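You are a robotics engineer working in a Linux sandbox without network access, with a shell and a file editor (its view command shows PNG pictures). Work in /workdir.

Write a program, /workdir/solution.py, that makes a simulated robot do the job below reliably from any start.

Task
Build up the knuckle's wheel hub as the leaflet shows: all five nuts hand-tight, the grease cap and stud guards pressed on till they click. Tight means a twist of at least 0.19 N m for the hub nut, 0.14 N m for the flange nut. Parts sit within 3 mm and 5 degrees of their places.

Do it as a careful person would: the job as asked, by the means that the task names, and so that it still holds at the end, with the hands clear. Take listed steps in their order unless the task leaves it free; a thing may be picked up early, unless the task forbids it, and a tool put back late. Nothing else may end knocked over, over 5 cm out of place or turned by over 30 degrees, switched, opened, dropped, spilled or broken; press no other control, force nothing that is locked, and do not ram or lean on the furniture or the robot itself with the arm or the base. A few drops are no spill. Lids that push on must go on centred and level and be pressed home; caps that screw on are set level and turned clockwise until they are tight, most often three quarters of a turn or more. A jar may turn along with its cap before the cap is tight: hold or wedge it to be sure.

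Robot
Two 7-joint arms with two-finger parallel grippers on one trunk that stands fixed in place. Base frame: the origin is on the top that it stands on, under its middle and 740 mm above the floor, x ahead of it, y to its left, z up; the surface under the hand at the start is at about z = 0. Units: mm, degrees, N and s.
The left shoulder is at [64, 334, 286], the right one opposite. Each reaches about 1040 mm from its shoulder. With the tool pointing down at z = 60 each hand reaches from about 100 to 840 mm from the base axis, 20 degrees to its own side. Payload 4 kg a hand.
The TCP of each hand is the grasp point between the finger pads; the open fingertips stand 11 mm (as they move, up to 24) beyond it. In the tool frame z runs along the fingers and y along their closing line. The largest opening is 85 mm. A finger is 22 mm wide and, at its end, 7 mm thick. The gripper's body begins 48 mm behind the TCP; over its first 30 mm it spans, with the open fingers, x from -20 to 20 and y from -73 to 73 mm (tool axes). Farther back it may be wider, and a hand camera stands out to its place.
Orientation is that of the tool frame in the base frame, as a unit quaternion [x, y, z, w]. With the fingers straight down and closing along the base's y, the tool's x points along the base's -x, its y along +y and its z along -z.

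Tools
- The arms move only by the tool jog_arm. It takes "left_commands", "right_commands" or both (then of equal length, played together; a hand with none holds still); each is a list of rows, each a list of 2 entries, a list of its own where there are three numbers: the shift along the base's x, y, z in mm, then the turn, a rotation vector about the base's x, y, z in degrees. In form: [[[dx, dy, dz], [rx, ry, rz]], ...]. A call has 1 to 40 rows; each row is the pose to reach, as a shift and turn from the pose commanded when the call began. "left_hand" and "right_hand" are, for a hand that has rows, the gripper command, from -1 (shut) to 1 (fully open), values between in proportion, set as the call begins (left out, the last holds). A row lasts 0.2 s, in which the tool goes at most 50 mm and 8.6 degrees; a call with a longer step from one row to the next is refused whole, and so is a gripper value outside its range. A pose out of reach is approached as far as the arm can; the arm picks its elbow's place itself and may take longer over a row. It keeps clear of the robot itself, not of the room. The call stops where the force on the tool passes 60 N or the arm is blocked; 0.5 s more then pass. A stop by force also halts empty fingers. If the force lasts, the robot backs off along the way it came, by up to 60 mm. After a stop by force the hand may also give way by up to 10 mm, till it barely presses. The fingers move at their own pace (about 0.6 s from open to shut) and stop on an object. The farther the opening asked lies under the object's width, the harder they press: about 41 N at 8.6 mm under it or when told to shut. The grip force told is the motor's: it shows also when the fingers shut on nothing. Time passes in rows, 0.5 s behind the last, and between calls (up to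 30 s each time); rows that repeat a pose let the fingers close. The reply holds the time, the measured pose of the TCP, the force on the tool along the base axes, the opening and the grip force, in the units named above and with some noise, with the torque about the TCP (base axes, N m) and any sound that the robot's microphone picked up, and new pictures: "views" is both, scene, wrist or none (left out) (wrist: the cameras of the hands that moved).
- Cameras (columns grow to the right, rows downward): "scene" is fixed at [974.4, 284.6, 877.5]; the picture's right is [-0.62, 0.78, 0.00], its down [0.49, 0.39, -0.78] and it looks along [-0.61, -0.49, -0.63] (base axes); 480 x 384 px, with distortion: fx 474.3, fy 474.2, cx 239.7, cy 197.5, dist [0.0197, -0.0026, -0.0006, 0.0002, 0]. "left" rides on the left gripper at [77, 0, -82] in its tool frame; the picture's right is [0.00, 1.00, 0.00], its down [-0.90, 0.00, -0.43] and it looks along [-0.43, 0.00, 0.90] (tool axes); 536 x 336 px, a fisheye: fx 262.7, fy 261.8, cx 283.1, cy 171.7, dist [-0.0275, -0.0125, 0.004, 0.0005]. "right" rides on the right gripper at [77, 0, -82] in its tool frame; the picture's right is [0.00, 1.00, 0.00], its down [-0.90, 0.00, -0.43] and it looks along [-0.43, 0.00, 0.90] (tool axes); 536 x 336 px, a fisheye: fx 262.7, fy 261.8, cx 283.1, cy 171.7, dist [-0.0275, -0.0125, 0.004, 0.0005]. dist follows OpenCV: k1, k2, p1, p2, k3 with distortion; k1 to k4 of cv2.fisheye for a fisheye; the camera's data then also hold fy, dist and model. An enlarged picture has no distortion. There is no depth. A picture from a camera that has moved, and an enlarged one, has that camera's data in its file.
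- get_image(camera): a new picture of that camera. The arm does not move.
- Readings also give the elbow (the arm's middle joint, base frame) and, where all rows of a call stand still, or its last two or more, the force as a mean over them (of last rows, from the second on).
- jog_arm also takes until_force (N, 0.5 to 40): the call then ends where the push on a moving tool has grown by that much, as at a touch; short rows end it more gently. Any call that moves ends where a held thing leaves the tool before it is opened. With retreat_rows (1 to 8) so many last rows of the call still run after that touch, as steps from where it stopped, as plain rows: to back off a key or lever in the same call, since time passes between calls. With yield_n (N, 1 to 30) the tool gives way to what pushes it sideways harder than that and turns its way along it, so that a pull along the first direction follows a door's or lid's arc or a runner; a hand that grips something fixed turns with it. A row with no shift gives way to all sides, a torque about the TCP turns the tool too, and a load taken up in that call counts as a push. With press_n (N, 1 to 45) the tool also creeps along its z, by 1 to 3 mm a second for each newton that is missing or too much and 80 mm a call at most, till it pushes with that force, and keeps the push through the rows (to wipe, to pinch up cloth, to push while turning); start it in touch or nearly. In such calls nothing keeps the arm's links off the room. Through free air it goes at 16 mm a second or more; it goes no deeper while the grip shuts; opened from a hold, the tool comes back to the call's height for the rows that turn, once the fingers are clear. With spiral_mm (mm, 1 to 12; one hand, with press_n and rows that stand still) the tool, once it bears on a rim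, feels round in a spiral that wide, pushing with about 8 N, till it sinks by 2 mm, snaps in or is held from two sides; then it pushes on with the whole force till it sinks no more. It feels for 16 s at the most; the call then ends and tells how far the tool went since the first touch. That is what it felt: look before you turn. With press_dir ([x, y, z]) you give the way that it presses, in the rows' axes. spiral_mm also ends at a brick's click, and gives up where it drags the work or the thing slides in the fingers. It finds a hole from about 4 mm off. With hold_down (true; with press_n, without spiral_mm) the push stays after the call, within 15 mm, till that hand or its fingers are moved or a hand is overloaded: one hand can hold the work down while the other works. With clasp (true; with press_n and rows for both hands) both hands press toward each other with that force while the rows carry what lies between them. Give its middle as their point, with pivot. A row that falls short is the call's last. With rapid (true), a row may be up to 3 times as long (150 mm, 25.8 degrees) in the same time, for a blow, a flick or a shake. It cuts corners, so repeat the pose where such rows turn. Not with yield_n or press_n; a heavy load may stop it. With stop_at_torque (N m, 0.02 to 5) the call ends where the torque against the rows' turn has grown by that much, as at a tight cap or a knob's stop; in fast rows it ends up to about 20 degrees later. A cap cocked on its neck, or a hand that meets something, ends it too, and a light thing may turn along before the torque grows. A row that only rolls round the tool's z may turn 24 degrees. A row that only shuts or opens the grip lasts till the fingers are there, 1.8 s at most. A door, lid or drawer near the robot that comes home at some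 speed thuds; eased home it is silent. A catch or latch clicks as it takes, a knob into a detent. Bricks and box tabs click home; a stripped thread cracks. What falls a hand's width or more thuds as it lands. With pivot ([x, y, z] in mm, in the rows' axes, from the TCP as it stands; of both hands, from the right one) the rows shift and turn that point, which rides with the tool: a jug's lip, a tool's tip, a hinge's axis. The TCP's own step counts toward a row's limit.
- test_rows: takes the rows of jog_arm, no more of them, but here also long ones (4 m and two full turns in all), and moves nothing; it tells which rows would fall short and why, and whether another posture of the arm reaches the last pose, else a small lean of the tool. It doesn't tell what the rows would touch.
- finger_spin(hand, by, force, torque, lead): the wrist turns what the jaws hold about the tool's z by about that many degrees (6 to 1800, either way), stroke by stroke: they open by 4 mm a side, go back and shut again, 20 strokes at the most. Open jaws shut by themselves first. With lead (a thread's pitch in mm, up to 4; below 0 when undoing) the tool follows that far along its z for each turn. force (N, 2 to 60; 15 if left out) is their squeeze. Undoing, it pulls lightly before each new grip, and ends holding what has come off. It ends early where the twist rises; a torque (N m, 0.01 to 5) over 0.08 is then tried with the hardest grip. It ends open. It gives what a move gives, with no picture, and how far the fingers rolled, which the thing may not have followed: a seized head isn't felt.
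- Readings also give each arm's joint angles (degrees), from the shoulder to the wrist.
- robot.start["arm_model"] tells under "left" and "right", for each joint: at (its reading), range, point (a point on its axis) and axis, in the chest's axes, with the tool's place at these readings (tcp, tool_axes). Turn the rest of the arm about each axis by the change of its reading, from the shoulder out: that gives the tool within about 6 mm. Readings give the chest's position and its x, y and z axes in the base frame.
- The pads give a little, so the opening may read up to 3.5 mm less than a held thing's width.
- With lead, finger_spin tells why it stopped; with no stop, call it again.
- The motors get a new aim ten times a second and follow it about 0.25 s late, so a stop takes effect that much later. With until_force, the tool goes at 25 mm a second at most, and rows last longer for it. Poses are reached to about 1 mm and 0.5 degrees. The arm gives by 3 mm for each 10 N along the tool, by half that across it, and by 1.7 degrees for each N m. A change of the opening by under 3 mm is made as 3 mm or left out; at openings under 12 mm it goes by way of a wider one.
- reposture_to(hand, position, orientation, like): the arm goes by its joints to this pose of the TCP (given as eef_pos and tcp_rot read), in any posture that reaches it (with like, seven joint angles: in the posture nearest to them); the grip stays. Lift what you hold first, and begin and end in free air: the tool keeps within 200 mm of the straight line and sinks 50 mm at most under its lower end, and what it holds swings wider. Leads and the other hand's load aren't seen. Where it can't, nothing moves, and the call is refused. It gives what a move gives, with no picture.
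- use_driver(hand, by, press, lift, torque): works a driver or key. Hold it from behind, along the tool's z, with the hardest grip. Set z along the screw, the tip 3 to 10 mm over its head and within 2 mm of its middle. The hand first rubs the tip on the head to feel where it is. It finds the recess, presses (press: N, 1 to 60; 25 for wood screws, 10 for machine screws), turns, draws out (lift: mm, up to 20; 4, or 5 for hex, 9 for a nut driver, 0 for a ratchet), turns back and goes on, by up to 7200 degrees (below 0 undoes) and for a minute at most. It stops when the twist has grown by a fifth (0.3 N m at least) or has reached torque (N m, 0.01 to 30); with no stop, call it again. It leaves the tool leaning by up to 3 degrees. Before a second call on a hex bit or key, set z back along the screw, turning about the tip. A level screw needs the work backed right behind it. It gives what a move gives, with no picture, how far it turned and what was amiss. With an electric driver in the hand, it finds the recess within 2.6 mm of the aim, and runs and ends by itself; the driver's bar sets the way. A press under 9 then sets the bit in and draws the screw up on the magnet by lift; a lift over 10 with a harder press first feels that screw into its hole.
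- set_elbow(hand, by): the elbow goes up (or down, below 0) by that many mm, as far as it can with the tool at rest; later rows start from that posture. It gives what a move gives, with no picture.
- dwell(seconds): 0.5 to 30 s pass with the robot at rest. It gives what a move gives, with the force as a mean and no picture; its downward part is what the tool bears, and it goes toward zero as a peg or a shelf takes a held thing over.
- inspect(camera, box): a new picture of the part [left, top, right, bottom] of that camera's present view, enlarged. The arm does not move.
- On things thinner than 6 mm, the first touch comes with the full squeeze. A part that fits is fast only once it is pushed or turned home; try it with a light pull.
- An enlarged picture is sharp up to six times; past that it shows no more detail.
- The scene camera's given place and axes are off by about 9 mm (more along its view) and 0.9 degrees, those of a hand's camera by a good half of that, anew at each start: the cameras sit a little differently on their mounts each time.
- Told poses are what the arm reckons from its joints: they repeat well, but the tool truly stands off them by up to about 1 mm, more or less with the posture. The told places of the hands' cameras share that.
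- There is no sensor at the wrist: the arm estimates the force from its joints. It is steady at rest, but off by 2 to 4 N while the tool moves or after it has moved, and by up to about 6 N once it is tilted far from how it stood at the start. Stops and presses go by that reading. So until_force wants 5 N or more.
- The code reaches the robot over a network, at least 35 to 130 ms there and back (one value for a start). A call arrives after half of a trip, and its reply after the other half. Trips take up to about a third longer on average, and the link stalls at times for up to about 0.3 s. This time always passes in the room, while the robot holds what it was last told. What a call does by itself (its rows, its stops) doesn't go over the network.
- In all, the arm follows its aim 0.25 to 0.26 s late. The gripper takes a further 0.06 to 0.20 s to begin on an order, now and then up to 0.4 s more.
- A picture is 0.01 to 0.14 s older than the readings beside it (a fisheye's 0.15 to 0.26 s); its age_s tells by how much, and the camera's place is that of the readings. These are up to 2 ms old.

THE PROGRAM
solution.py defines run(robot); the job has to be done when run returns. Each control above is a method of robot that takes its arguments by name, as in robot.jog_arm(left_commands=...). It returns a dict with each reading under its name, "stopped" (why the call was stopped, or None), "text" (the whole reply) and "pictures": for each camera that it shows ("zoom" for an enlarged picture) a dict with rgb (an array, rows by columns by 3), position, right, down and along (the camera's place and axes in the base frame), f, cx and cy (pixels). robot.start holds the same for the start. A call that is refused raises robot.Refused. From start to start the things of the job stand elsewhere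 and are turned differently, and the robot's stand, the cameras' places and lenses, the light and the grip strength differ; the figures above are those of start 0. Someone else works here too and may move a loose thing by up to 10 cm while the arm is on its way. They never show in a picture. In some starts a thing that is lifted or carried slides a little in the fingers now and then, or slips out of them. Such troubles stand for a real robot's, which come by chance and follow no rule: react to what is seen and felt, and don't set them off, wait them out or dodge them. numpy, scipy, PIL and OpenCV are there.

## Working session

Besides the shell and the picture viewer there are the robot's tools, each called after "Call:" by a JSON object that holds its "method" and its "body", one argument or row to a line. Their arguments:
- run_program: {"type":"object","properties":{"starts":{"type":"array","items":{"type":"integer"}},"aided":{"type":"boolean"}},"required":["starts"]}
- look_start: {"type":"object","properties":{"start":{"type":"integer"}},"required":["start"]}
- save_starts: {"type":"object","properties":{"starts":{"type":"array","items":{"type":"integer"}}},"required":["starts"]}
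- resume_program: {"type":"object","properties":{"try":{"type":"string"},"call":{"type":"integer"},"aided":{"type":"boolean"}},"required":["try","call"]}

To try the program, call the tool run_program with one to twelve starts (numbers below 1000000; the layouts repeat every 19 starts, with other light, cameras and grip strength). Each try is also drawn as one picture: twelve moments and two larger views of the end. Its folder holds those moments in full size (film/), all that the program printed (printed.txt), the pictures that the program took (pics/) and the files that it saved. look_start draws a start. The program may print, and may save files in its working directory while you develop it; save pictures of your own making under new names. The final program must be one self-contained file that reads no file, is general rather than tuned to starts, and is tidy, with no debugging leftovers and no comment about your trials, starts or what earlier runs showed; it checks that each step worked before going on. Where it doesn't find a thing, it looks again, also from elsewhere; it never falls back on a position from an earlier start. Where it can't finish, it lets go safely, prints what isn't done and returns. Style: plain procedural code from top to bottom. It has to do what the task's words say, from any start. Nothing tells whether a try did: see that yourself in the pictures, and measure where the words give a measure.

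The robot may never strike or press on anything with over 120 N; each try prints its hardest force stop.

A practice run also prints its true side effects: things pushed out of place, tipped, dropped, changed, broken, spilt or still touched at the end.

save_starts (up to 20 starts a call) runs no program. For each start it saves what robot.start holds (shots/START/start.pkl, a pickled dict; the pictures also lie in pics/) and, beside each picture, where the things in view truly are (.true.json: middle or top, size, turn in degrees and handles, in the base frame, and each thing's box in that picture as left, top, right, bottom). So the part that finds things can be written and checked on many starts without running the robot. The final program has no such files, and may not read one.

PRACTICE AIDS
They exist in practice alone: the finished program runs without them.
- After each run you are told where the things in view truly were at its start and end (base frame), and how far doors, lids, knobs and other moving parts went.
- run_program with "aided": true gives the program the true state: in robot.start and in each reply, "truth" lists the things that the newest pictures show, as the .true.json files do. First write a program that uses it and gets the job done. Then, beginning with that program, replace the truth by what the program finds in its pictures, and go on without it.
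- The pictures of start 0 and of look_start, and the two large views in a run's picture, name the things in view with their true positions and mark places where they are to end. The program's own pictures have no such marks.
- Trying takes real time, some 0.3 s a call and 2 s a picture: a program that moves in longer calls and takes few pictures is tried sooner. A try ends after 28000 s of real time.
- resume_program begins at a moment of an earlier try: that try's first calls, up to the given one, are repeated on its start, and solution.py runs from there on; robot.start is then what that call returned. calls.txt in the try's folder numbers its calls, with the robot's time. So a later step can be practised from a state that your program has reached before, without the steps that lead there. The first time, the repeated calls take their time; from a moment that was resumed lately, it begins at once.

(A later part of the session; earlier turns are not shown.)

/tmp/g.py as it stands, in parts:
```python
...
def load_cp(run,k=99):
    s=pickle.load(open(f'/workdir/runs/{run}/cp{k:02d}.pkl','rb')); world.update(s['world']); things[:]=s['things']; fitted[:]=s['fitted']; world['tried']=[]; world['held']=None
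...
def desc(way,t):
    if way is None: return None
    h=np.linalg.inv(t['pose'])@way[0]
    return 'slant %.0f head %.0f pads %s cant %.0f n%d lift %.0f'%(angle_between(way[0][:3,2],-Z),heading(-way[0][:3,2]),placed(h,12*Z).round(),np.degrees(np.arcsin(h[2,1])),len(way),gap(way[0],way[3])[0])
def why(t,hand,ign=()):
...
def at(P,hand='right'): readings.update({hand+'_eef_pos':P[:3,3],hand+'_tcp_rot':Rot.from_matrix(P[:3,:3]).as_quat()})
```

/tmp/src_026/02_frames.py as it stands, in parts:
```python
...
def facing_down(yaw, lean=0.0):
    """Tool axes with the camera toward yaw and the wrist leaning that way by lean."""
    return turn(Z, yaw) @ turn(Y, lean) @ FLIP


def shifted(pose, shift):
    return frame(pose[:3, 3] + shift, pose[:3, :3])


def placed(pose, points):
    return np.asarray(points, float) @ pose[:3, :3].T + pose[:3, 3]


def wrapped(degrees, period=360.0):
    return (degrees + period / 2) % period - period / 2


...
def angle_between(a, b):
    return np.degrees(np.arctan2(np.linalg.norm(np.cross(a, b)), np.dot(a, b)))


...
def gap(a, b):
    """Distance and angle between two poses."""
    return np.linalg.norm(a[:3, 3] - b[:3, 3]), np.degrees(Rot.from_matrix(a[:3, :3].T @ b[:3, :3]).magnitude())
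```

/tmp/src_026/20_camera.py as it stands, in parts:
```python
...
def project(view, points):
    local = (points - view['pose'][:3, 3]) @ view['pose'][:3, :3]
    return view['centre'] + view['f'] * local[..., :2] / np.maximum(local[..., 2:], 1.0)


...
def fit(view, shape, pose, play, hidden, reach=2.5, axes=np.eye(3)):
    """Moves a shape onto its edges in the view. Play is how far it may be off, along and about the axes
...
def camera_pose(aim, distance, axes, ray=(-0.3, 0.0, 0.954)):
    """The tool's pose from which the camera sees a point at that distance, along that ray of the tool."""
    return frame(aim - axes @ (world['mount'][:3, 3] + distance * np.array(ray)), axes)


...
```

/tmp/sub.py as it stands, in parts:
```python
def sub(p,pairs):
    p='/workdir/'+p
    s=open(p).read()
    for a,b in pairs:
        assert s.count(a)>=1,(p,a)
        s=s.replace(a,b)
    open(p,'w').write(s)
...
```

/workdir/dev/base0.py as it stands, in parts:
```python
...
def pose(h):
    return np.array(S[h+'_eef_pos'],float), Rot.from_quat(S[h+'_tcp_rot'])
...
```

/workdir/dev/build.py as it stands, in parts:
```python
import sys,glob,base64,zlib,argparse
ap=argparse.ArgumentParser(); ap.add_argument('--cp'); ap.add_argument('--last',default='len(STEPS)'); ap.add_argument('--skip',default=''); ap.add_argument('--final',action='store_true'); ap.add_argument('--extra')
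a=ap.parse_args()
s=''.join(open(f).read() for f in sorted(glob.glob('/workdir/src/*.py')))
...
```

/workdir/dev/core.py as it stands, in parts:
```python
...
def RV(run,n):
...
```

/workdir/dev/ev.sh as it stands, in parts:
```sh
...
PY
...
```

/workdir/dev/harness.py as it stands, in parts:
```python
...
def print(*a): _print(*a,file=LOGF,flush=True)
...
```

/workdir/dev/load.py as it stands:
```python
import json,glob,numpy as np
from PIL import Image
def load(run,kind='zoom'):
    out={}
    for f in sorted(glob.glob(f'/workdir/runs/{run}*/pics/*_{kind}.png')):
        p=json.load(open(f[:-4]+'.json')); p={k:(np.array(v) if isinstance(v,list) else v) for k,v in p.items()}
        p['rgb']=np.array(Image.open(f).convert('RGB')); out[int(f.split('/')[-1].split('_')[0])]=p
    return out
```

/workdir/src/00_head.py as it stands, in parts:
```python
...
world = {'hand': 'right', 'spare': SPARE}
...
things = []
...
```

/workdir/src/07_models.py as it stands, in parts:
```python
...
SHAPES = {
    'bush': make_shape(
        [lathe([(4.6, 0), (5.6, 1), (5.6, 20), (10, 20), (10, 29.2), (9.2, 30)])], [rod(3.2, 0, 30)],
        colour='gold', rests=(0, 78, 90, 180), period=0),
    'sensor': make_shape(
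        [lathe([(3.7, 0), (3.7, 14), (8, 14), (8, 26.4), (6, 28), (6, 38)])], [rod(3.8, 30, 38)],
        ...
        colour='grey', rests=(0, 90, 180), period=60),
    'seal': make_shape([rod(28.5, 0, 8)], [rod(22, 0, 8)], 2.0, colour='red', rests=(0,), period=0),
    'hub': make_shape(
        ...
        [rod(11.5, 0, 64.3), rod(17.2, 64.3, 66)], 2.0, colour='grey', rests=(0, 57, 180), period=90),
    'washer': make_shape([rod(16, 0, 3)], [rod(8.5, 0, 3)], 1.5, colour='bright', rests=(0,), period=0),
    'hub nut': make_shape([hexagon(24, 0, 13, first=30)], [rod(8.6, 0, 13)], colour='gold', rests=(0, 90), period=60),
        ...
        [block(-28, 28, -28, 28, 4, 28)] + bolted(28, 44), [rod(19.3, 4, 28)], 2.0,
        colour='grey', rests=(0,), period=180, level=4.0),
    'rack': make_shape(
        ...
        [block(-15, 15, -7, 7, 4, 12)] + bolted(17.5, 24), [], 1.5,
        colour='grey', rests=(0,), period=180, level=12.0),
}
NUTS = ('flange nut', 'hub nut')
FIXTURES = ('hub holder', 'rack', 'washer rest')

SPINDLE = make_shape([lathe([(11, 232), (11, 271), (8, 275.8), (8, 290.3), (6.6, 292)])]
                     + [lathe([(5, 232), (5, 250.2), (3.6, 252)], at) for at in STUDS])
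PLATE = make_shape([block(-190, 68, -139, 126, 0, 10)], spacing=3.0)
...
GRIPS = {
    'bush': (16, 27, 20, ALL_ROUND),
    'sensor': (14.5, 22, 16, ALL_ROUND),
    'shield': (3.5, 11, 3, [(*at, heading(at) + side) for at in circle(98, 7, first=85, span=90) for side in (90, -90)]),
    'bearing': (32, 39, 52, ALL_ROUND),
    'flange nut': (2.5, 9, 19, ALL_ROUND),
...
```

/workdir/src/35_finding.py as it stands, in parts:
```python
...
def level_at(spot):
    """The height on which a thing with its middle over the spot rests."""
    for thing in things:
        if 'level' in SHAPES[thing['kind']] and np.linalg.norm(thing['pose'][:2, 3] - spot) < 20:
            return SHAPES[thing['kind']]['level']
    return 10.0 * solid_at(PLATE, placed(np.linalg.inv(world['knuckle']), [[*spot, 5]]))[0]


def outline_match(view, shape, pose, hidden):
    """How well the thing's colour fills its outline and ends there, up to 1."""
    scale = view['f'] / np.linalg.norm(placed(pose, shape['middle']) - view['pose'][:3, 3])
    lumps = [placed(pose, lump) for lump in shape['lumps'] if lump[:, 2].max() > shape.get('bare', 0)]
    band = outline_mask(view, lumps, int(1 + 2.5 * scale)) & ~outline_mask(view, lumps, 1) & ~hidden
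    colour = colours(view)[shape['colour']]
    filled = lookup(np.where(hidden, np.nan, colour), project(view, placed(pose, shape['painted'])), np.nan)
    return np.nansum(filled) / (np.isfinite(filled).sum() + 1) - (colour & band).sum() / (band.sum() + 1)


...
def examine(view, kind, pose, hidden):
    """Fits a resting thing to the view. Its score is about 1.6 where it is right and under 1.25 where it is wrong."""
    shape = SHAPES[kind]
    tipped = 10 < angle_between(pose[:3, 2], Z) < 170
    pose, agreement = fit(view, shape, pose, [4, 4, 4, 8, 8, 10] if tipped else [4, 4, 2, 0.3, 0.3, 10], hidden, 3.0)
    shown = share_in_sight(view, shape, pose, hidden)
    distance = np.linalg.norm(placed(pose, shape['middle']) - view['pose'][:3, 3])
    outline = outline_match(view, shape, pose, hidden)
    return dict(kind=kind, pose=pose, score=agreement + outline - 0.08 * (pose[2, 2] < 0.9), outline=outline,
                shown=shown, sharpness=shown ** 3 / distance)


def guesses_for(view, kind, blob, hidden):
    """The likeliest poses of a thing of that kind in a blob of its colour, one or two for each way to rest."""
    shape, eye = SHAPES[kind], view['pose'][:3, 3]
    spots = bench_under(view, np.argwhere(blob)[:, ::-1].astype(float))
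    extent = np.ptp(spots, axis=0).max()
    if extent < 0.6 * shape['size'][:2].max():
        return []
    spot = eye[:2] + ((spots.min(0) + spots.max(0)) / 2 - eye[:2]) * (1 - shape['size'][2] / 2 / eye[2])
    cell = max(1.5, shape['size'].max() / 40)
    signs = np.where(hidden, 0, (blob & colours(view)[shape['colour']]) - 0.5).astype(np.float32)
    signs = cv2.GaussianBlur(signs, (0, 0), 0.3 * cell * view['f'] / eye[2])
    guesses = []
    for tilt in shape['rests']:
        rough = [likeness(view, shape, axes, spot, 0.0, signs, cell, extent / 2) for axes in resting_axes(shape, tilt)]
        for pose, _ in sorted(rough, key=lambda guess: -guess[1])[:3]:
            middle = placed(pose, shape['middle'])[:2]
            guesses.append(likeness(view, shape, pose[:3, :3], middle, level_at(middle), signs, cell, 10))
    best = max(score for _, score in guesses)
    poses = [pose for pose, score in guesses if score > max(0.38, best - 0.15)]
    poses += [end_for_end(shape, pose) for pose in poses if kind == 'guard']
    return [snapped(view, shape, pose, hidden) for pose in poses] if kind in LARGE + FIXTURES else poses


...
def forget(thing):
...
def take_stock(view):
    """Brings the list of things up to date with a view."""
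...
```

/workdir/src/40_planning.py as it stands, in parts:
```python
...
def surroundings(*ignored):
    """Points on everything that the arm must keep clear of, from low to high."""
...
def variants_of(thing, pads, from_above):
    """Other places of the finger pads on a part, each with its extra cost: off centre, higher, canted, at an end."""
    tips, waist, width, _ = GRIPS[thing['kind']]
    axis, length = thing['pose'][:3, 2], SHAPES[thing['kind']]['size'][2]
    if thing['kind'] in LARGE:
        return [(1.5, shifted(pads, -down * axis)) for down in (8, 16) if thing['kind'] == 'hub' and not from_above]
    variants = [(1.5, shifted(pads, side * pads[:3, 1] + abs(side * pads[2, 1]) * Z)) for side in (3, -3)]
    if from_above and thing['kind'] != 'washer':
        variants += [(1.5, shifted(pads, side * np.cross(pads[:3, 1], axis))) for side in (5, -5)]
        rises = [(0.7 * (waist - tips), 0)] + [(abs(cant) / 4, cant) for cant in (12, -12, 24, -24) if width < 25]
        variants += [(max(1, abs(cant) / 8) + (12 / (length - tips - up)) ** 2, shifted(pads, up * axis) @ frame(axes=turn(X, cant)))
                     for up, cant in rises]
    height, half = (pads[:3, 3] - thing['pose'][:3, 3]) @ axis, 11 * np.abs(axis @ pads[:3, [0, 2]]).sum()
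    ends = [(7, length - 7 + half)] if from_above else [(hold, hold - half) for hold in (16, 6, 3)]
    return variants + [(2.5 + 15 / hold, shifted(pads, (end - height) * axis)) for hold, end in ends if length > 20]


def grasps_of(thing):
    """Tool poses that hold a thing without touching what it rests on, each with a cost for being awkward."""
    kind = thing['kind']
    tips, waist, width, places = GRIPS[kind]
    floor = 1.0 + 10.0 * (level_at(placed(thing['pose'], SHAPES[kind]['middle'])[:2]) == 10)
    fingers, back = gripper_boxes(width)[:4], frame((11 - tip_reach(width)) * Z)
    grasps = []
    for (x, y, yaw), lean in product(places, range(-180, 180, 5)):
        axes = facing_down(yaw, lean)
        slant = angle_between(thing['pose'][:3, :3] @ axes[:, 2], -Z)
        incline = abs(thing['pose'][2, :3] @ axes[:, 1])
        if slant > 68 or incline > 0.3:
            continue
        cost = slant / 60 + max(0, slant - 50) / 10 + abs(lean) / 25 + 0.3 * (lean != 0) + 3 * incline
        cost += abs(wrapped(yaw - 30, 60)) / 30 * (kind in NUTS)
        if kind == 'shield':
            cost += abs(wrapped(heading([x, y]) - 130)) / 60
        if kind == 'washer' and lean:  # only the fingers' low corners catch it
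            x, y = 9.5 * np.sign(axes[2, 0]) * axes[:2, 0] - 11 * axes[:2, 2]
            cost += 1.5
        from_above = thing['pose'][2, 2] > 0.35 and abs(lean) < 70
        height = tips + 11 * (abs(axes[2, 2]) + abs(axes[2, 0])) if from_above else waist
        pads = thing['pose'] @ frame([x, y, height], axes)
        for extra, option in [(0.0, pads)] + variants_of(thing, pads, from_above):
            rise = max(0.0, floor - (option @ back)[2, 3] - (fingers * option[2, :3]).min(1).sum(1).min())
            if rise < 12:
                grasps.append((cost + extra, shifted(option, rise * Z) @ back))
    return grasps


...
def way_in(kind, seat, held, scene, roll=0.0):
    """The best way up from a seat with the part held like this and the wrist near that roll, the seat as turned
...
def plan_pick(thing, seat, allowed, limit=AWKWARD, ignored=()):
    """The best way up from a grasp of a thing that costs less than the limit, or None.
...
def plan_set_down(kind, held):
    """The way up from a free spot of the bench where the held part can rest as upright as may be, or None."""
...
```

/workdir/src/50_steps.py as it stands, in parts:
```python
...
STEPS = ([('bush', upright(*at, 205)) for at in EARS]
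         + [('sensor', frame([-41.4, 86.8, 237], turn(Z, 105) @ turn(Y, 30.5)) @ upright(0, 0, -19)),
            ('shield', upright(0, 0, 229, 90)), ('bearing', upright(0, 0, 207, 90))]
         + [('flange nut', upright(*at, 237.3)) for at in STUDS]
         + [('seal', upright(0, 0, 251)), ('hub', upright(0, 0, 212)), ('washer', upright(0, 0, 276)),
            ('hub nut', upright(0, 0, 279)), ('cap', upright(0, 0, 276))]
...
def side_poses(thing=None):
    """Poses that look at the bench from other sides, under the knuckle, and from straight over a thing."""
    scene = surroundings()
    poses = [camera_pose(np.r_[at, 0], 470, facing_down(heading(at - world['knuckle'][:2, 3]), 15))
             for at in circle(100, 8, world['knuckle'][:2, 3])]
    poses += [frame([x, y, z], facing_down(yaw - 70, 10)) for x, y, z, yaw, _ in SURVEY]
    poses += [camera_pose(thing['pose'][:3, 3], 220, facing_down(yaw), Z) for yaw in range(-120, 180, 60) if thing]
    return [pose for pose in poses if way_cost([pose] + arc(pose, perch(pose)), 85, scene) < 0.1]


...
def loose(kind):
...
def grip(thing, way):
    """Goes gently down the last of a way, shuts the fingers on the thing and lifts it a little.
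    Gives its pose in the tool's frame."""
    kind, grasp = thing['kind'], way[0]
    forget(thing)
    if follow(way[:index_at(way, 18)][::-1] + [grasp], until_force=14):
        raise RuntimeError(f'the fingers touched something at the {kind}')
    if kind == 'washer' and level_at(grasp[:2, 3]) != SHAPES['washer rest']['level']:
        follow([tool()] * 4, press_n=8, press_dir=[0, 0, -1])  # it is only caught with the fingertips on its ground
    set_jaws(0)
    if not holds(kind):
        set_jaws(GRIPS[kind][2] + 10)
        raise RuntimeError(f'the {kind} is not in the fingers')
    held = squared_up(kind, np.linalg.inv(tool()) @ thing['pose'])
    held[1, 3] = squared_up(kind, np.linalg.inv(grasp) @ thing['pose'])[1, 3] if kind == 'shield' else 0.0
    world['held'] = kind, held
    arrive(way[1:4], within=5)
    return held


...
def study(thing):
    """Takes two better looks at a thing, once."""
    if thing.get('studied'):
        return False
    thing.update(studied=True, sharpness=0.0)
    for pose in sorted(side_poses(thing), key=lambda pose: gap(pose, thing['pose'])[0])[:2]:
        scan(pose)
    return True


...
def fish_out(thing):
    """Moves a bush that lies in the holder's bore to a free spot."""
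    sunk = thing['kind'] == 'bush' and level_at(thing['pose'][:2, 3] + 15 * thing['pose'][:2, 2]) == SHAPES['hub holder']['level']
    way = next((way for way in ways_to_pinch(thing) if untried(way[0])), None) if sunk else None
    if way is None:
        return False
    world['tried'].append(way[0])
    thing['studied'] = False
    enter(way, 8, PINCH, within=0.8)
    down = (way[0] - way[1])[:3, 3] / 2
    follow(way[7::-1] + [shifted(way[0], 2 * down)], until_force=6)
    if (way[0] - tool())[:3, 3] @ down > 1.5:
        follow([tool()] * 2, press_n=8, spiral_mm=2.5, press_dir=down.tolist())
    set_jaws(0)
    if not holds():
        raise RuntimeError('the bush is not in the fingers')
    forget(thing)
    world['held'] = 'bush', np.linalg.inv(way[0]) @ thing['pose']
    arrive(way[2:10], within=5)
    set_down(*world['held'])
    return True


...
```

View /tmp/s.png

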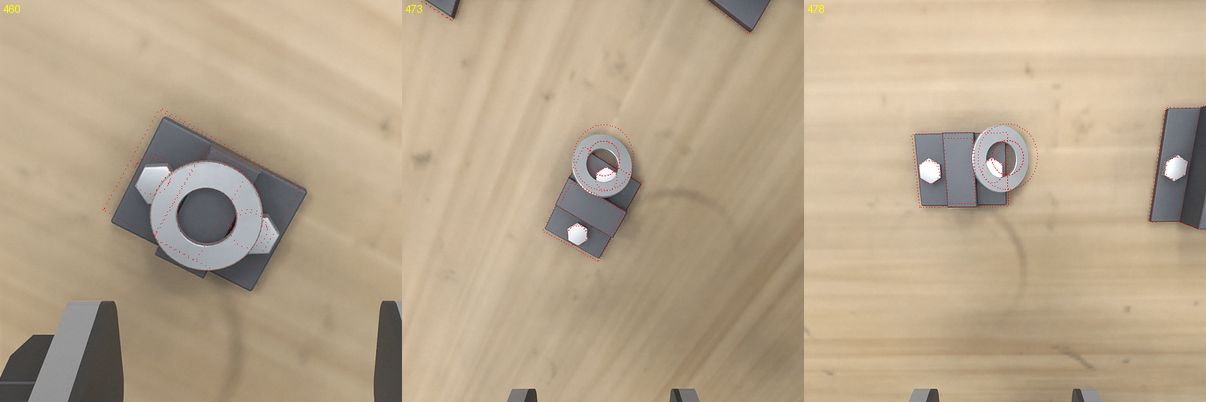

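```bash
cd /workdir; export OMP_NUM_THREADS=1 OPENBLAS_NUM_THREADS=1; cat dev/core.py; cat > /tmp/c.py <<'E'
exec(open('/workdir/dev/core.py').read())
run='028_start77'; ims=[]; ns=[81,108,112,176,180,184]
for n in ns:
    v=RV(run,n); at_=np.array([466,-202,15.]) if n<140 else np.array([360,-761,15.])
    c=project(v,at_).astype(int); s=v['f']/np.linalg.norm(at_-v['pose'][:3,3]); r=int(30*s)
    im=v['rgb'][max(0,c[1]-r):c[1]+r,max(0,c[0]-r):c[0]+r]; ims.append(cv2.resize(im,(400,400),interpolation=cv2.INTER_CUBIC))
cv2.imwrite('/tmp/s.png',np.vstack([np.hstack(ims[:3]),np.hstack(ims[3:])])[...,::-1])
E
python3 /tmp/c.py
```

```text
import glob,sys,pickle,time,json
sys.path.insert(0,'/workdir/dev')
exec(''.join(open(f).read() for f in sorted(glob.glob('/workdir/src/*.py'))))
from sheet import sheet
np.set_printoptions(precision=2,suppress=True,linewidth=170)
NOM=frame([77,0,-82],Rot.from_matrix(np.array([[0,1,0],[-.9033,0,-.429],[-.429,0,.9033]]).T).as_matrix())
def mount_from(x): return NOM@frame(x[:3],Rot.from_rotvec(x[3:6],degrees=True).as_matrix())
def mount_to(M):
    D=np.linalg.inv(NOM)@M; return np.r_[D[:3,3],Rot.from_matrix(D[:3,:3]).as_rotvec(degrees=True)]
world["mount"]=mount_from([0.87,5.43,-3.4,-0.53,0.72,-0.43])
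def V(e):
    s=e['state'];h=e['hand']
    return make_view(e['pic'],frame(s[h+'_eef_pos'],Rot.from_quat(s[h+'_tcp_rot']).as_matrix()),s[h+'_opening'])
def L(run): return [e for e in pickle.load(open(glob.glob(f'/workdir/runs/{run}*/log.pkl')[0],'rb')) if e['box'] is not None]
def overlay(v,items,scale=1,mask=None,crop=None):
    im=cv2.resize((255*(v['rgb']/255.)**.8).astype(np.uint8),None,fx=scale,fy=scale,interpolation=cv2.INTER_CUBIC)
    if mask is not None:
        m=cv2.resize(mask.astype(np.uint8),None,fx=scale,fy=scale,interpolation=cv2.INTER_NEAREST)
        im[cv2.morphologyEx(m,cv2.MORPH_GRADIENT,np.ones((2,2)))>0]=(0,160,255)
    U=[]
    for sh,P in items:
        sh=SHAPES[sh] if isinstance(sh,str) else sh
        p,t,_=visible_edges(v,sh,P,np.zeros_like(v['fingers']) if mask is None else mask)
        for u in project(v,placed(P,p)):
            q=np.round((u+.5)*scale-.5).astype(int); U.append(q); im[q[1]:q[1]+1+(scale>1),q[0]:q[0]+1+(scale>1)]=(255,0,0) if sh.get('colour') not in('red','bronze') else (0,255,0)
    if crop and U:
        U=np.array(U); c=(U.min(0)+U.max(0))//2; r=int((U.max(0)-U.min(0)).max()*.56)
        im=cv2.resize(cv2.getRectSubPix(im,(2*r,2*r),(float(c[0]),float(c[1]))),(crop,crop),interpolation=cv2.INTER_AREA)
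    return im
def pr(P):
    return np.r_[P[:3,3],heading(P[:3,0]),angle_between(P[:3,2],Z)]
from load import load
def V6(p):
    R=Rot.from_matrix(np.array([p[k] for k in('right','down','along')]).T).as_matrix()
    return make_view(p,frame(p['position'],R)@np.linalg.inv(NOM),85)
TR={'shield':[upright(255,-596.5,0,-2)],'bearing':[upright(405,-465,0,-82)],'seal':[upright(410,-659)],'hub':[upright(409,-74,0,98)],'washer':[upright(215,85,12)],
 'bush':[upright(485,-288),upright(80,-175)],'sensor':[upright(195,176)],'flange nut':[upright(158,-145,0,40),upright(244,10,0,-170),upright(294,-160,0,-123),upright(450,162,0,-13)],
 'hub nut':[upright(314,173,0,-91)],'cap':[upright(420,-288)],'guard':[upright(281,-61),upright(373,92)]}
def part_views():
    out={}
    vs=[V6(p) for p in load('006').values() if p['rgb'].shape[0]==536]+[V(e) for e in L('007') if e['pic']['rgb'].shape[0]==536]
    for v in vs:
        for k,Ps in TR.items():
            for P in Ps:
                u=project(v,placed(P,SHAPES[k]['hull']))
                if u.min()>-40 and u.max()<576 and np.ptp(u,axis=0).max()>150: out.setdefault(k,[]).append((v,P))
    return out
NAMES={'splash shield':'shield','bearing unit':'bearing','grease seal':'seal','wheel hub':'hub','hub washer':'washer','guide bush':'bush','speed sensor':'sensor','flange nut':'flange nut','hub nut':'hub nut','grease cap':'cap','stud guard':'guard'}
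def true_parts(s):
    out=[]
    for t in json.load(open(f'/workdir/shots/{s%19}/pics/000_scene.true.json'))['things']:
        k=NAMES[t['name']]; R=turn(Z,t['yaw'])
        out.append((k,frame(np.array(t['centre'])-R@SHAPES[k]['middle'],R),t['tilt']))
    return out
def survey_views(s,run='013',tags=('S',)):
    E=[e for e in pickle.load(open(f'/workdir/runs/{run}_start{s}/log.pkl','rb'))]
    world['mount']=E[0]['mount']; world['knuckle']=E[0]['K']
    return [V(e) for e in E if e['tag'] in tags]
def report(s,verbose=False):
    T=true_parts(s); used=set(); msg=[]; errs=[]
    for k,P,tilt in T:
        c=placed(P,SHAPES[k]['middle']); m=[(np.linalg.norm(placed(t['pose'],SHAPES[k]['middle'])-c),i) for i,t in enumerate(things) if t['kind']==k]
        if not m or min(m)[0]>12: msg.append(f'MISS {k} {c.round()}'); continue
        d,i=min(m); used.add(i); tl=angle_between(things[i]['pose'][:3,2],Z); errs.append(things[i]['score'])
        if abs(tl-tilt)>8 or (d>3 and k!='shield'): msg.append(f'OFF {k} {c.round()} d{d:.1f} tilt {tl:.0f}/{tilt} s{things[i]["score"]:.2f}')
    rest=[t for i,t in enumerate(things) if i not in used]
    msg.append('fix '+' '.join(f"{t['kind']}:{t['score']:.2f}" for t in rest if t['kind'] in FIXTURES))
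    g=[t for t in rest if t['kind']=='guard']
    msg.append('guards '+' '.join(f"{t['pose'][:2,3].round()}/{angle_between(t['pose'][:3,2],Z):.0f}" for t in g))
    for t in rest:
        if t['kind'] not in FIXTURES+('guard',): msg.append(f"EXTRA {t['kind']} {t['pose'][:3,3].round()} tilt {angle_between(t['pose'][:3,2],Z):.0f} s{t['score']:.2f}")
    print(s,'minscore %.2f'%min(errs),' | '.join(msg))
SEATS=[('bush',upright(90,64,205)),('bush',upright(90,-64,205)),
 ('sensor',frame([-41,87,237],turn(Z,114.5)@turn(Y,31))@upright(0,0,-19)),('shield',upright(0,0,229,90)),('bearing',upright(0,0,206,90))]+[('flange nut',upright(x,y,237)) for x,y in STUDS]+[('seal',upright(0,0,250)),('hub',upright(0,0,208)),('washer',upright(0,0,272)),('hub nut',upright(0,0,275)),('cap',upright(0,0,270))]+[('guard',upright(x,y,262)) for x,y in WHEEL_STUDS]
TILTED={0:('bush',None),2:('sensor',None),9:('hub',None),11:('hub',None),12:('hub',None)}
def load_layout(s):
    things.clear(); fitted.clear()
    if s in (0,1,2,6,8,9,11,12):
        try: things[:]=pickle.load(open(f'/tmp/things{s}.pkl','rb')); survey_views(s,tags=())
        except FileNotFoundError:
            learn_wood(survey_views(s,tags=('K0',))[0])
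            for v in survey_views(s): take_stock(v)
            pickle.dump(things,open(f'/tmp/things{s}.pkl','wb'))
        return
    dy=50 if s==17 else 0; world['knuckle']=upright(315,-300+dy)
    for k,P,t in true_parts(s):
        if k=='shield': P=shield_true(s)
        things.append(dict(kind=k,pose=P))
    for k,P in (('rack',upright(325,-35+dy)),('washer rest',upright(215,85+dy)),('hub holder',upright(215,-65+dy))): things.append(dict(kind=k,pose=P))
def shield_true(s):
    return [P for k,P,t in true_parts(s) if k=='shield'][0]
def RV(run,n):
    e=[v for v in pickle.load(open(f'/workdir/runs/{run}/views.pkl','rb')) if v['n']==n][0]
    world['mount']=e['mount']
    v=make_view(dict(rgb=cv2.imread(f'/workdir/runs/{run}/v{n:04d}.png')[...,::-1].copy(),f=e['f'],cx=e['centre'][0],cy=e['centre'][1]),e['tool'],e['opening']); v['fits']=e['fits']; return v
```

View /tmp/s.png

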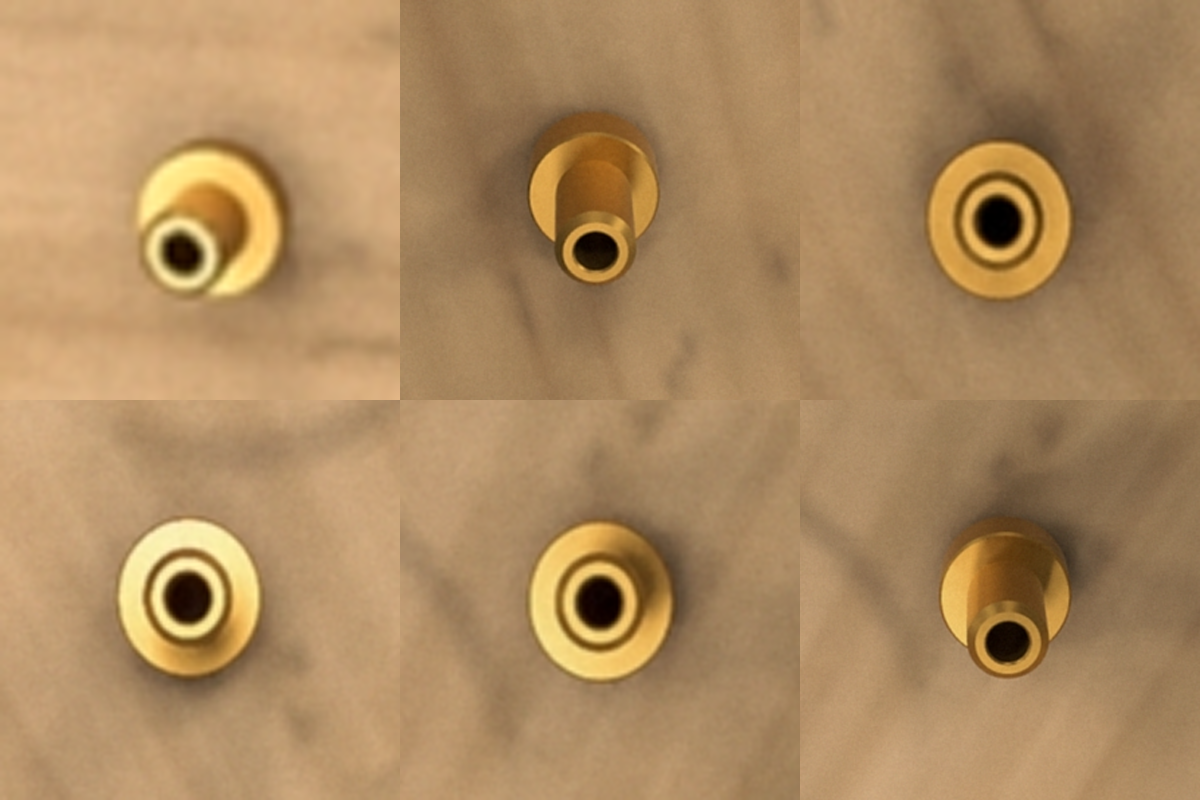

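```bash
cd /workdir; export OMP_NUM_THREADS=1 OPENBLAS_NUM_THREADS=1; cp -r src /tmp/src_028; cat > /tmp/e.py <<'E'
exec(open('/tmp/sub.py').read())
sub('src/40_planning.py',[("            if rise < 12:","            if rise < 14:"),
("        cost += abs(wrapped(yaw - 30, 60)) / 30 * (kind in NUTS)\n","        cost += abs(wrapped(yaw - 30, 60)) / 30 * (kind in NUTS)\n        cost += 8 * (abs(lean) > 140)  # held from its foot, a part can only be set down on its head again\n"),
("            cost += 1.5\n","            cost += 5\n")])
sub('src/50_steps.py',[("    if thing.get('studied'):\n","    if thing.get('studied') or thing['sharpness'] > 1 / 200:\n"),
('"""Takes two better looks at a thing, once."""','"""Takes two better looks at a thing that has only been seen from afar."""')])
sub('src/07_models.py',[("colour='red', rests=(0,)","colour='red', rests=(0, 18)"),("colour='bright', rests=(0,)","colour='bright', rests=(0, 22)")])
E
python3 /tmp/e.py; cat > /tmp/t.py <<'E'
exec(open('/tmp/g.py').read())
run='028_start88'; load_cp(run,11)
for n in (460,469,473,478):
    v=RV(run,n); t0=time.time(); take_stock(v)
    for t in things:
        if t['kind'] in('washer','washer rest'): print(n,t['kind'],placed(t['pose'],SHAPES[t['kind']]['middle']),np.degrees(t['pose'][:2,2]),'%.2f'%t['score'],'sharp %.0f'%(1/t['sharpness']),round(time.time()-t0,1))
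t=loose('washer')[0]
why(t,'right'); 
seat=world['knuckle']@STEPS[11][1]
w=plan_pick(t,seat,lambda g:True); print(desc(w,t))
E
python3 /tmp/t.py
```

```text
460 washer rest [215.07  87.98   6.21] [-0. -0.] 1.57 sharp 1304 0.1
460 washer [214.45  85.19  14.67] [0.03 0.01] 1.47 sharp 210 0.1
469 washer rest [213.88  87.78  18.14] [-0.  0.] 1.50 sharp 472 2.1
469 washer [220.26  63.11   6.35] [  5.07 -19.89] 1.67 sharp 491 2.1
473 washer rest [214.78  84.09  15.09] [-0.   -0.03] 1.35 sharp 206 0.4
473 washer [220.26  63.11   6.35] [  5.07 -19.89] 1.67 sharp 491 0.4
478 washer rest [214.78  84.09  15.09] [-0.   -0.03] 1.35 sharp 206 0.3
478 washer [220.26  63.11   6.35] [  5.07 -19.89] 1.67 sharp 491 0.3
right {'hand': 432, 'way': 32, 'ok': 39, 'joints': 537, 'own': 74, 'arm': 4} [(4.8, 1.3, 6.3, 7, -105, True), (4.8, 1.3, 6.3, 7, -105, True), (4.6, 7.2, 6.4, 5, -148, True), (4.6, 7.2, 6.4, 5, -148, False)]
slant 7 head -105 pads [ 6.  0. 13.] cant 0 n23 lift 30
```

```bash
cd /workdir; export OMP_NUM_THREADS=1 OPENBLAS_NUM_THREADS=1; cat > /tmp/e.py <<'E'
exec(open('/tmp/sub.py').read())
sub('src/40_planning.py',[("    if from_above and thing['kind'] != 'washer':\n","    if thing['kind'] == 'washer':\n        return variants + [(up, shifted(pads, up * axis)) for up in (1.5, 3)]\n    if from_above:\n"),
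("x, y = 9.5 * np.sign(axes[2, 0]) * axes[:2, 0] - 11 * axes[:2, 2]","x, y = max(0, 11 - 60 / abs(lean)) * np.sign(axes[2, 0]) * axes[:2, 0] - 11 * axes[:2, 2]")])
sub('src/35_finding.py',[("middle, level_at(middle), signs, cell, 10))","middle, level_at(middle) * (kind in GRIPS), signs, cell, 10))"),
("    tipped = 10 < angle_between(pose[:3, 2], Z) < 170\n","    tilt = angle_between(pose[:3, 2], Z)\n"),
("[4, 4, 4, 8, 8, 10] if tipped else","[4, 4, 4, 8, 8, 10] if 5 < tilt < 175 else"),
("0.08 * (pose[2, 2] < 0.9)","0.08 * (tilt > 5)"),
("        if 'level' in SHAPES[thing['kind']] and np.linalg.norm(thing['pose'][:2, 3] - spot) < 20:\n            return SHAPES[thing['kind']]['level']\n",
 "        level, radius = SHELVES.get(thing['kind'], (0, 0))\n        if np.linalg.norm(thing['pose'][:2, 3] - spot) < radius:\n            return level\n")])
sub('src/07_models.py',[(", level=4.0",""),(", level=12.0",""),("FIXTURES = ('hub holder', 'rack', 'washer rest')\n","FIXTURES = ('hub holder', 'rack', 'washer rest')\nBORE_LEVEL, REST_LEVEL = 4.0, 12.0\nSHELVES = {'hub holder': (BORE_LEVEL, 20), 'washer rest': (REST_LEVEL, 13)}  # height and radius on which a part rests\n")])
sub('src/40_planning.py',[("SHAPES['hub holder']['level']","BORE_LEVEL")])
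sub('src/50_steps.py',[("SHAPES['hub holder']['level']","BORE_LEVEL"),("SHAPES['washer rest']['level']","REST_LEVEL")])
E
python3 /tmp/e.py; grep -n "level'" src/*; python3 /tmp/t.py; cat /tmp/plan_all.py; cat /tmp/r1 /tmp/r2
```

```text
460 washer rest [215.07  87.98   6.21] [-0. -0.] 1.57 sharp 1304 0.1
460 washer [214.45  85.19  14.67] [0.03 0.01] 1.47 sharp 210 0.1
469 washer rest [213.96  85.19   6.14] [0. 0.] 1.40 sharp 485 2.4
469 washer [220.42  62.3    6.2 ] [  2.19 -25.83] 1.64 sharp 491 2.4
473 washer rest [214.15  84.58   7.49] [0.01 0.02] 1.58 sharp 467 0.5
473 washer [219.85  63.22   1.82] [-0. -0.] 1.62 sharp 218 0.5
478 washer rest [214.56  84.72   8.47] [0.02 0.05] 1.35 sharp 214 0.5
478 washer [219.85  63.22   1.82] [-0. -0.] 1.62 sharp 218 0.5
right {'joints': 1043, 'hand': 1795, 'own': 282, 'way': 110, 'arm': 10} [(3.6, 37.8, 9.4, 20, 120, False), (3.6, 30.9, 9.7, 25, 120, False), (3.6, 22.3, 9.4, 20, 120, False), (3.6, 19.8, 9.7, 25, 120, False)]
None
exec(open('/tmp/g.py').read())
for run in sys.argv[1:]:
    load_cp(run,0); world['spare']=SPARE; msg=[]; T=time.time()
    for kind,seat in STEPS:
        seat=world['knuckle']@seat; choice=sorted(loose(kind),key=lambda t:-t['pose'][2,2].round(1)); res=None; t0=time.time()
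        if not choice: msg.append(kind+' none'); continue
        for limit in (EASY,AWKWARD):
            for t in choice:
                way=plan_pick(t,seat,untried,limit)
                if way: res=('R',limit,t,way); break
            if res: break
            for t in choice:
                way=plan_for('left',t,limit)
                if way: res=('L',limit,t,way); break
                others=[o for o in things if o is not t and o['kind'] in GRIPS]
                way=plan_for('right',t,limit,others) or plan_for('left',t,limit,others)
                if way: res=('C',limit,t,way); break
            if res: break
        if res is None: msg.append(kind+' FAIL'); t=choice[0]
        else:
            h,limit,t,way=res; held=np.linalg.inv(way[0])@t['pose']; serves=way_in(kind,seat,held,surroundings(t))[0] is not None
            if h!='R' or limit!=EASY or not serves or kind=='hub' or angle_between(way[0][:3,2],-Z)>24: msg.append(f"{kind} {h}{'' if limit==EASY else '!'} {t['pose'][:2,3].round().astype(int)} tilt {angle_between(t['pose'][:3,2],Z):.0f} {desc(way,t).split(' n')[0]}{'' if serves else ' REGRASP'} {time.time()-t0:.0f}s")
        forget(t); fitted.append(dict(kind=kind,pose=seat))
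    print(run,int(run.split('start')[1])%19,'%.0fs'%(time.time()-T)); [print('    ',m) for m in msg]
026_start95 022_start39 026_start59 022_start41 022_start42 022_start43 026_start63 022_start45 026_start65 026_start66026_start67 026_start68 026_start69 022_start51 026_start73 026_start74 026_start75
```

```bash
cd /workdir; export OMP_NUM_THREADS=1 OPENBLAS_NUM_THREADS=1; grep -n "\['middle'\]" src/*.py | cut -c1-200; grep -n "level_at" src/*.py | cut -c1-220
```

```text
src/05_shapes.py:101:    shape['middle'], shape['size'] = (low + high) / 2, high - low
src/20_camera.py:83:    scale = view['f'] / np.linalg.norm(placed(pose, shape['middle']) - view['pose'][:3, 3])
src/20_camera.py:91:        centre = placed(pose, shape['middle'])
src/20_camera.py:115:    centre, middle = shifts.mean(0), placed(pose, shape['middle'])
src/35_finding.py:60:    return frame([*(spot - (axes @ shape['middle'])[:2]), level - (shape['hull'] @ axes[2]).min()], axes)
src/35_finding.py:92:    shrink = 1 - placed(pose, shape['middle'])[2] / eye[2]
src/35_finding.py:107:    scale = view['f'] / np.linalg.norm(placed(pose, shape['middle']) - view['pose'][:3, 3])
src/35_finding.py:133:    distance = np.linalg.norm(placed(pose, shape['middle']) - view['pose'][:3, 3])
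src/35_finding.py:154:            middle = placed(pose, shape['middle'])[:2]
src/40_planning.py:130:    floor = 1.0 + 10.0 * (level_at(placed(thing['pose'], SHAPES[kind]['middle'])[:2]) == 10)
src/50_steps.py:82:    eye = camera_pose(placed(seat, shape['middle']), 200, facing_down(0, 10))
src/50_steps.py:183:    ray = placed(pose, shape['middle']) - view['pose'][:3, 3]
src/50_steps.py:185:    doubt = np.clip((placed(pose, shape['middle']) - placed(hand @ held, shape['middle'])) @ ray, -1.2, 1.2)
src/35_finding.py:96:def level_at(spot):
src/35_finding.py:155:            guesses.append(likeness(view, shape, pose[:3, :3], middle, level_at(middle) * (kind in GRIPS), signs, cell, 10))
src/40_planning.py:86:    if outlet is None and level_at((grasp @ held)[:2, 3]) != BORE_LEVEL:
src/40_planning.py:130:    floor = 1.0 + 10.0 * (level_at(placed(thing['pose'], SHAPES[kind]['middle'])[:2]) == 10)
src/50_steps.py:129:    if kind == 'washer' and level_at(grasp[:2, 3]) != REST_LEVEL:
src/50_steps.py:248:    sunk = thing['kind'] == 'bush' and level_at(thing['pose'][:2, 3] + 15 * thing['pose'][:2, 2]) == BORE_LEVEL
```

```bash
cd /workdir; export OMP_NUM_THREADS=1 OPENBLAS_NUM_THREADS=1; cat > /tmp/e.py <<'E'
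exec(open('/tmp/sub.py').read())
sub('src/35_finding.py',[("def outline_match(","def level_under(thing):\n    return level_at(placed(thing['pose'], SHAPES[thing['kind']]['middle'])[:2])\n\n\ndef outline_match("),
("    pose, agreement = fit(view, shape, pose, [4, 4, 4, 8, 8, 10] if 5 < tilt < 175 else [4, 4, 2, 0.3, 0.3, 10], hidden, 3.0)\n",
"    play = [4, 4, 4, 8, 8, 10] if 5 < tilt < 175 else [4, 4, 0.2 if kind in FIXTURES else 2, 0.3, 0.3, 10]\n    pose, agreement = fit(view, shape, pose, play, hidden, 3.0)\n")])
sub('src/40_planning.py',[("level_at(placed(thing['pose'], SHAPES[kind]['middle'])[:2]) == 10","level_under(thing) == 10")])
sub('src/50_steps.py',[("level_at(grasp[:2, 3]) != REST_LEVEL","level_under(thing) != REST_LEVEL"),
("level_at(thing['pose'][:2, 3] + 15 * thing['pose'][:2, 2]) == BORE_LEVEL","level_under(thing) == BORE_LEVEL"),
("    poses += [camera_pose(thing['pose'][:3, 3], 220, facing_down(yaw), Z) for yaw in range(-120, 180, 60) if thing]\n",
"    if thing:\n        ray = Z if level_under(thing) == BORE_LEVEL else world['mount'][:3, 2]\n        poses += [camera_pose(thing['pose'][:3, 3], 220, facing_down(yaw), ray) for yaw in range(-120, 180, 60)]\n"),
("under the knuckle, and from straight over a thing.","under the knuckle, and closely at a thing."),
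("    for pose in sorted(side_poses(thing), key=lambda pose: gap(pose, thing['pose'])[0])[:2]:\n","    for pose in sorted(side_poses(thing), key=lambda pose: gap(pose, thing['pose'])[0])[:2]:\n")])
E
python3 /tmp/e.py; cat > /tmp/t.py <<'E'
exec(open('/tmp/g.py').read())
run='028_start88'; load_cp(run,11)
for n in (460,469):
    v=RV(run,n); t0=time.time(); take_stock(v)
    for t in things:
        if t['kind'] in('washer','washer rest'): print(n,t['kind'],placed(t['pose'],SHAPES[t['kind']]['middle']),np.degrees(t['pose'][:2,2]),'%.2f'%t['score'],'sharp %.0f'%(1/t['sharpness']),round(time.time()-t0,1))
t=loose('washer')[0]
why(t,'right'); 
seat=world['knuckle']@STEPS[11][1]
w=plan_pick(t,seat,lambda g:True); print(desc(w,t))
print([p[:3,3].round() for p in sorted(side_poses(t), key=lambda pose: gap(pose, t['pose'])[0])[:6]])
for run,n,k in (('028_start78',304,'flange nut'),('028_start77',152,'bush')):
    load_cp(run,99); t=loose(k)[0]; seat=world['knuckle']@[s for kk,s in STEPS if kk==k][1]
    w=plan_pick(t,seat,lambda g:True); print(k,t['pose'][:3,3],angle_between(t['pose'][:3,2],Z),desc(w,t)); at(w[3])
    held=np.linalg.inv(w[0])@t['pose']; forget(t); w2=plan_set_down(k,held); P=w2[0]@held; print(P[:3,3],angle_between(P[:3,2],Z))
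    t=dict(kind=k,pose=P); things.append(t); w=plan_pick(t,seat,lambda g:True); print(desc(w,t), way_in(k,seat,np.linalg.inv(w[0])@P,surroundings(t))[2])
E
python3 /tmp/t.py
```

```text
460 washer rest [215.07  87.98   6.21] [-0. -0.] 1.57 sharp 1304 0.1
460 washer [214.45  85.19  14.67] [0.03 0.01] 1.47 sharp 210 0.1
469 washer rest [213.98  85.16   6.  ] [0. 0.] 1.41 sharp 485 2.0
469 washer [220.42  62.3    6.2 ] [  2.19 -25.83] 1.64 sharp 491 2.0
right {'joints': 878, 'hand': 168, 'ok': 455, 'way': 3, 'arm': 33, 'own': 55} [(7.5, 4.4, 11.0, 23, 166, True), (7.4, 14.4, 10.8, 19, 176, True), (7.3, 7.1, 10.5, 16, -170, True), (7.2, 3.9, 8.4, 20, -66, True)]
slant 15 head -59 pads [ 1. -2. 16.] cant 0 n23 lift 30
[array([229.,  46., 128.]), array([239.,  62., 128.]), array([231.,  79., 128.]), array([212.,  80., 128.]), array([314., -40., 343.]), array([ 130., -117.,  343.])]
flange nut [436.75  14.82  11.22] 179.7234413493782 slant 60 head -30 pads [-1. -0. -5.] cant 0 n32 lift 30
[429.37  18.25  14.45] 89.99999999999999
slant 40 head -30 pads [-2. -1. 10.] cant -0 n25 lift 30 0.8840496540042175
bush [ 360.82 -760.21   29.11] 179.94641578049604 slant 60 head -165 pads [ 1. -0. 13.] cant -0 n31 lift 30
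[ 372.71 -752.66   12.35] 78.0
slant 48 head -150 pads [ 0. -0. 28.] cant -0 n27 lift 30 0.8421230141606814
```

```bash
cd /workdir; python3 dev/build.py --cp runs/028_start77/cp01.pkl --last 2
```

```text
1820 lines
```

Call:
{"method": "resume_program", "body": {
  "try": "028_start77",
  "call": 103,
  "aided": true
}}

```text
start 77: the program ran to its end; ended at 520 s after 135 calls; force stops 0; side effects: none; picture: runs/029_start77/film.png
truly, at the start (base frame, mm): splash shield middle [242.0, -581.0, 8.0], turned -2.0 degrees; bearing unit middle [405.0, -465.0, 24.0], turned -82.0 degrees; grease seal middle [410.0, -659.0, 4.0], turned 4.0 degrees; wheel hub middle [409.0, -74.0, 38.0], turned 98.0 degrees; hub washer middle [215.0, 85.0, 14.0], turned 90.0 degrees; guide bush middle [485.0, -288.0, 15.0], turned -124.0 degrees; guide bush middle [80.0, -175.0, 15.0], turned 135.0 degrees; speed sensor middle [195.0, 176.0, 19.0], turned 60.0 degrees; flange nut middle [158.0, -145.0, 7.0], turned 40.0 degrees; flange nut middle [244.0, 10.0, 7.0], turned -170.0 degrees; flange nut middle [294.0, -160.0, 7.0], turned -123.0 degrees; flange nut middle [450.0, 162.0, 7.0], turned -13.0 degrees; hub nut middle [314.0, 173.0, 7.0], turned -91.0 degrees; grease cap middle [420.0, -288.0, 12.0], turned -62.0 degrees; stud guard middle [281.0, -61.0, 13.0], turned 10.0 degrees; stud guard middle [373.0, 92.0, 13.0], turned 174.0 degrees
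truly, at the end (base frame, mm): splash shield middle [242.0, -581.0, 8.0], turned -2.0 degrees; bearing unit middle [405.0, -465.0, 24.0], turned -82.0 degrees; grease seal middle [410.0, -659.0, 4.0], turned 4.0 degrees; wheel hub middle [409.0, -74.0, 38.0], turned 98.0 degrees; hub washer middle [215.0, 85.0, 14.0], turned 90.0 degrees; guide bush middle [405.0, -362.0, 220.0], turned -101.0 degrees; guide bush middle [405.0, -234.0, 220.0], turned -32.0 degrees; speed sensor middle [195.0, 176.0, 19.0], turned 60.0 degrees; flange nut middle [158.0, -145.0, 7.0], turned 40.0 degrees; flange nut middle [244.0, 10.0, 7.0], turned -170.0 degrees; flange nut middle [294.0, -160.0, 7.0], turned -123.0 degrees; flange nut middle [450.0, 162.0, 7.0], turned -13.0 degrees; hub nut middle [314.0, 173.0, 7.0], turned -91.0 degrees; grease cap middle [420.0, -288.0, 12.0], turned -62.0 degrees; stud guard middle [281.0, -61.0, 13.0], turned 10.0 degrees; stud guard middle [373.0, 92.0, 13.0], turned 174.0 degrees
finished at 518.7 wall 513
```

```bash
cd /workdir; dev/ev.sh 029_start77; python3 dev/build.py --cp runs/028_start78/cp08.pkl --last 9
```

```text
== 029_start77
   1 bush @103: p [is no longer where it was] p [is no longer where it was] p [is no longer where it was] p [is no longer where it was] p [is no longer where it was] p [is no longer where it was] p [is no longer where it was] p [is no longer where it was] p p (1.6,0.9,0.8)
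1820 lines
```

Call:
{"method": "resume_program", "body": {
  "try": "028_start78",
  "call": 275,
  "aided": true
}}

```text
start 78: the program ran to its end; ended at 1280 s after 53 calls; force stops 0; side effects: none; picture: runs/030_start78/film.png
truly, at the start (base frame, mm): splash shield middle [217.0, -626.0, 8.0], turned -30.0 degrees; bearing unit middle [310.0, -400.0, 24.0], turned -60.0 degrees; grease seal middle [396.0, -636.0, 4.0], turned -118.0 degrees; wheel hub middle [233.0, -56.0, 38.0], turned 175.0 degrees; hub washer middle [215.0, 185.0, 14.0], turned 90.0 degrees; guide bush middle [471.0, -332.0, 15.0], turned 17.0 degrees; guide bush middle [479.0, -217.0, 15.0], turned 103.0 degrees; speed sensor middle [224.0, 87.0, 8.0], turned -6.0 degrees; flange nut middle [324.0, 204.0, 7.0], turned 96.0 degrees; flange nut middle [147.0, 56.0, 7.0], turned -140.0 degrees; flange nut middle [394.0, -24.0, 7.0], turned 12.0 degrees; flange nut middle [443.0, 19.0, 7.0], turned -72.0 degrees; hub nut middle [48.0, 82.0, 7.0], turned -22.0 degrees; grease cap middle [84.0, -101.0, 12.0], turned 161.0 degrees; stud guard middle [455.0, 103.0, 13.0], turned 42.0 degrees; stud guard middle [431.0, -72.0, 13.0], turned -147.0 degrees
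truly, at the end (base frame, mm): splash shield middle [300.0, -216.0, 237.0], turned 90.0 degrees; bearing unit middle [315.0, -200.0, 231.0], turned -90.0 degrees; grease seal middle [396.0, -636.0, 4.0], turned -118.0 degrees; wheel hub middle [233.0, -56.0, 38.0], turned 175.0 degrees; hub washer middle [215.0, 185.0, 14.0], turned 90.0 degrees; guide bush middle [405.0, -134.0, 220.0], turned 45.0 degrees; guide bush middle [405.0, -262.0, 220.0], turned 101.0 degrees; speed sensor middle [274.0, -113.0, 237.0], turned -75.0 degrees; flange nut middle [279.0, -243.0, 243.0], turned 45.0 degrees; flange nut middle [351.0, -157.0, 243.0], turned -172.0 degrees; flange nut middle [279.0, -157.0, 243.0], turned 27.0 degrees; flange nut middle [351.0, -243.0, 243.0], turned -111.0 degrees; hub nut middle [48.0, 82.0, 7.0], turned -22.0 degrees; grease cap middle [84.0, -101.0, 12.0], turned 161.0 degrees; stud guard middle [455.0, 103.0, 13.0], turned 42.0 degrees; stud guard middle [431.0, -72.0, 13.0], turned -147.0 degrees
finished at 1278.1 wall 1516
```

```bash
cd /workdir; dev/ev.sh 030_start78; python3 dev/build.py --cp runs/028_start88/cp11.pkl --last 12
```

```text
== 030_start78
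   8 flange nut @275: p SLIP (none) p s (9.8,0.7,0.8) (-2.3,1.4,2.5)
1820 lines
```

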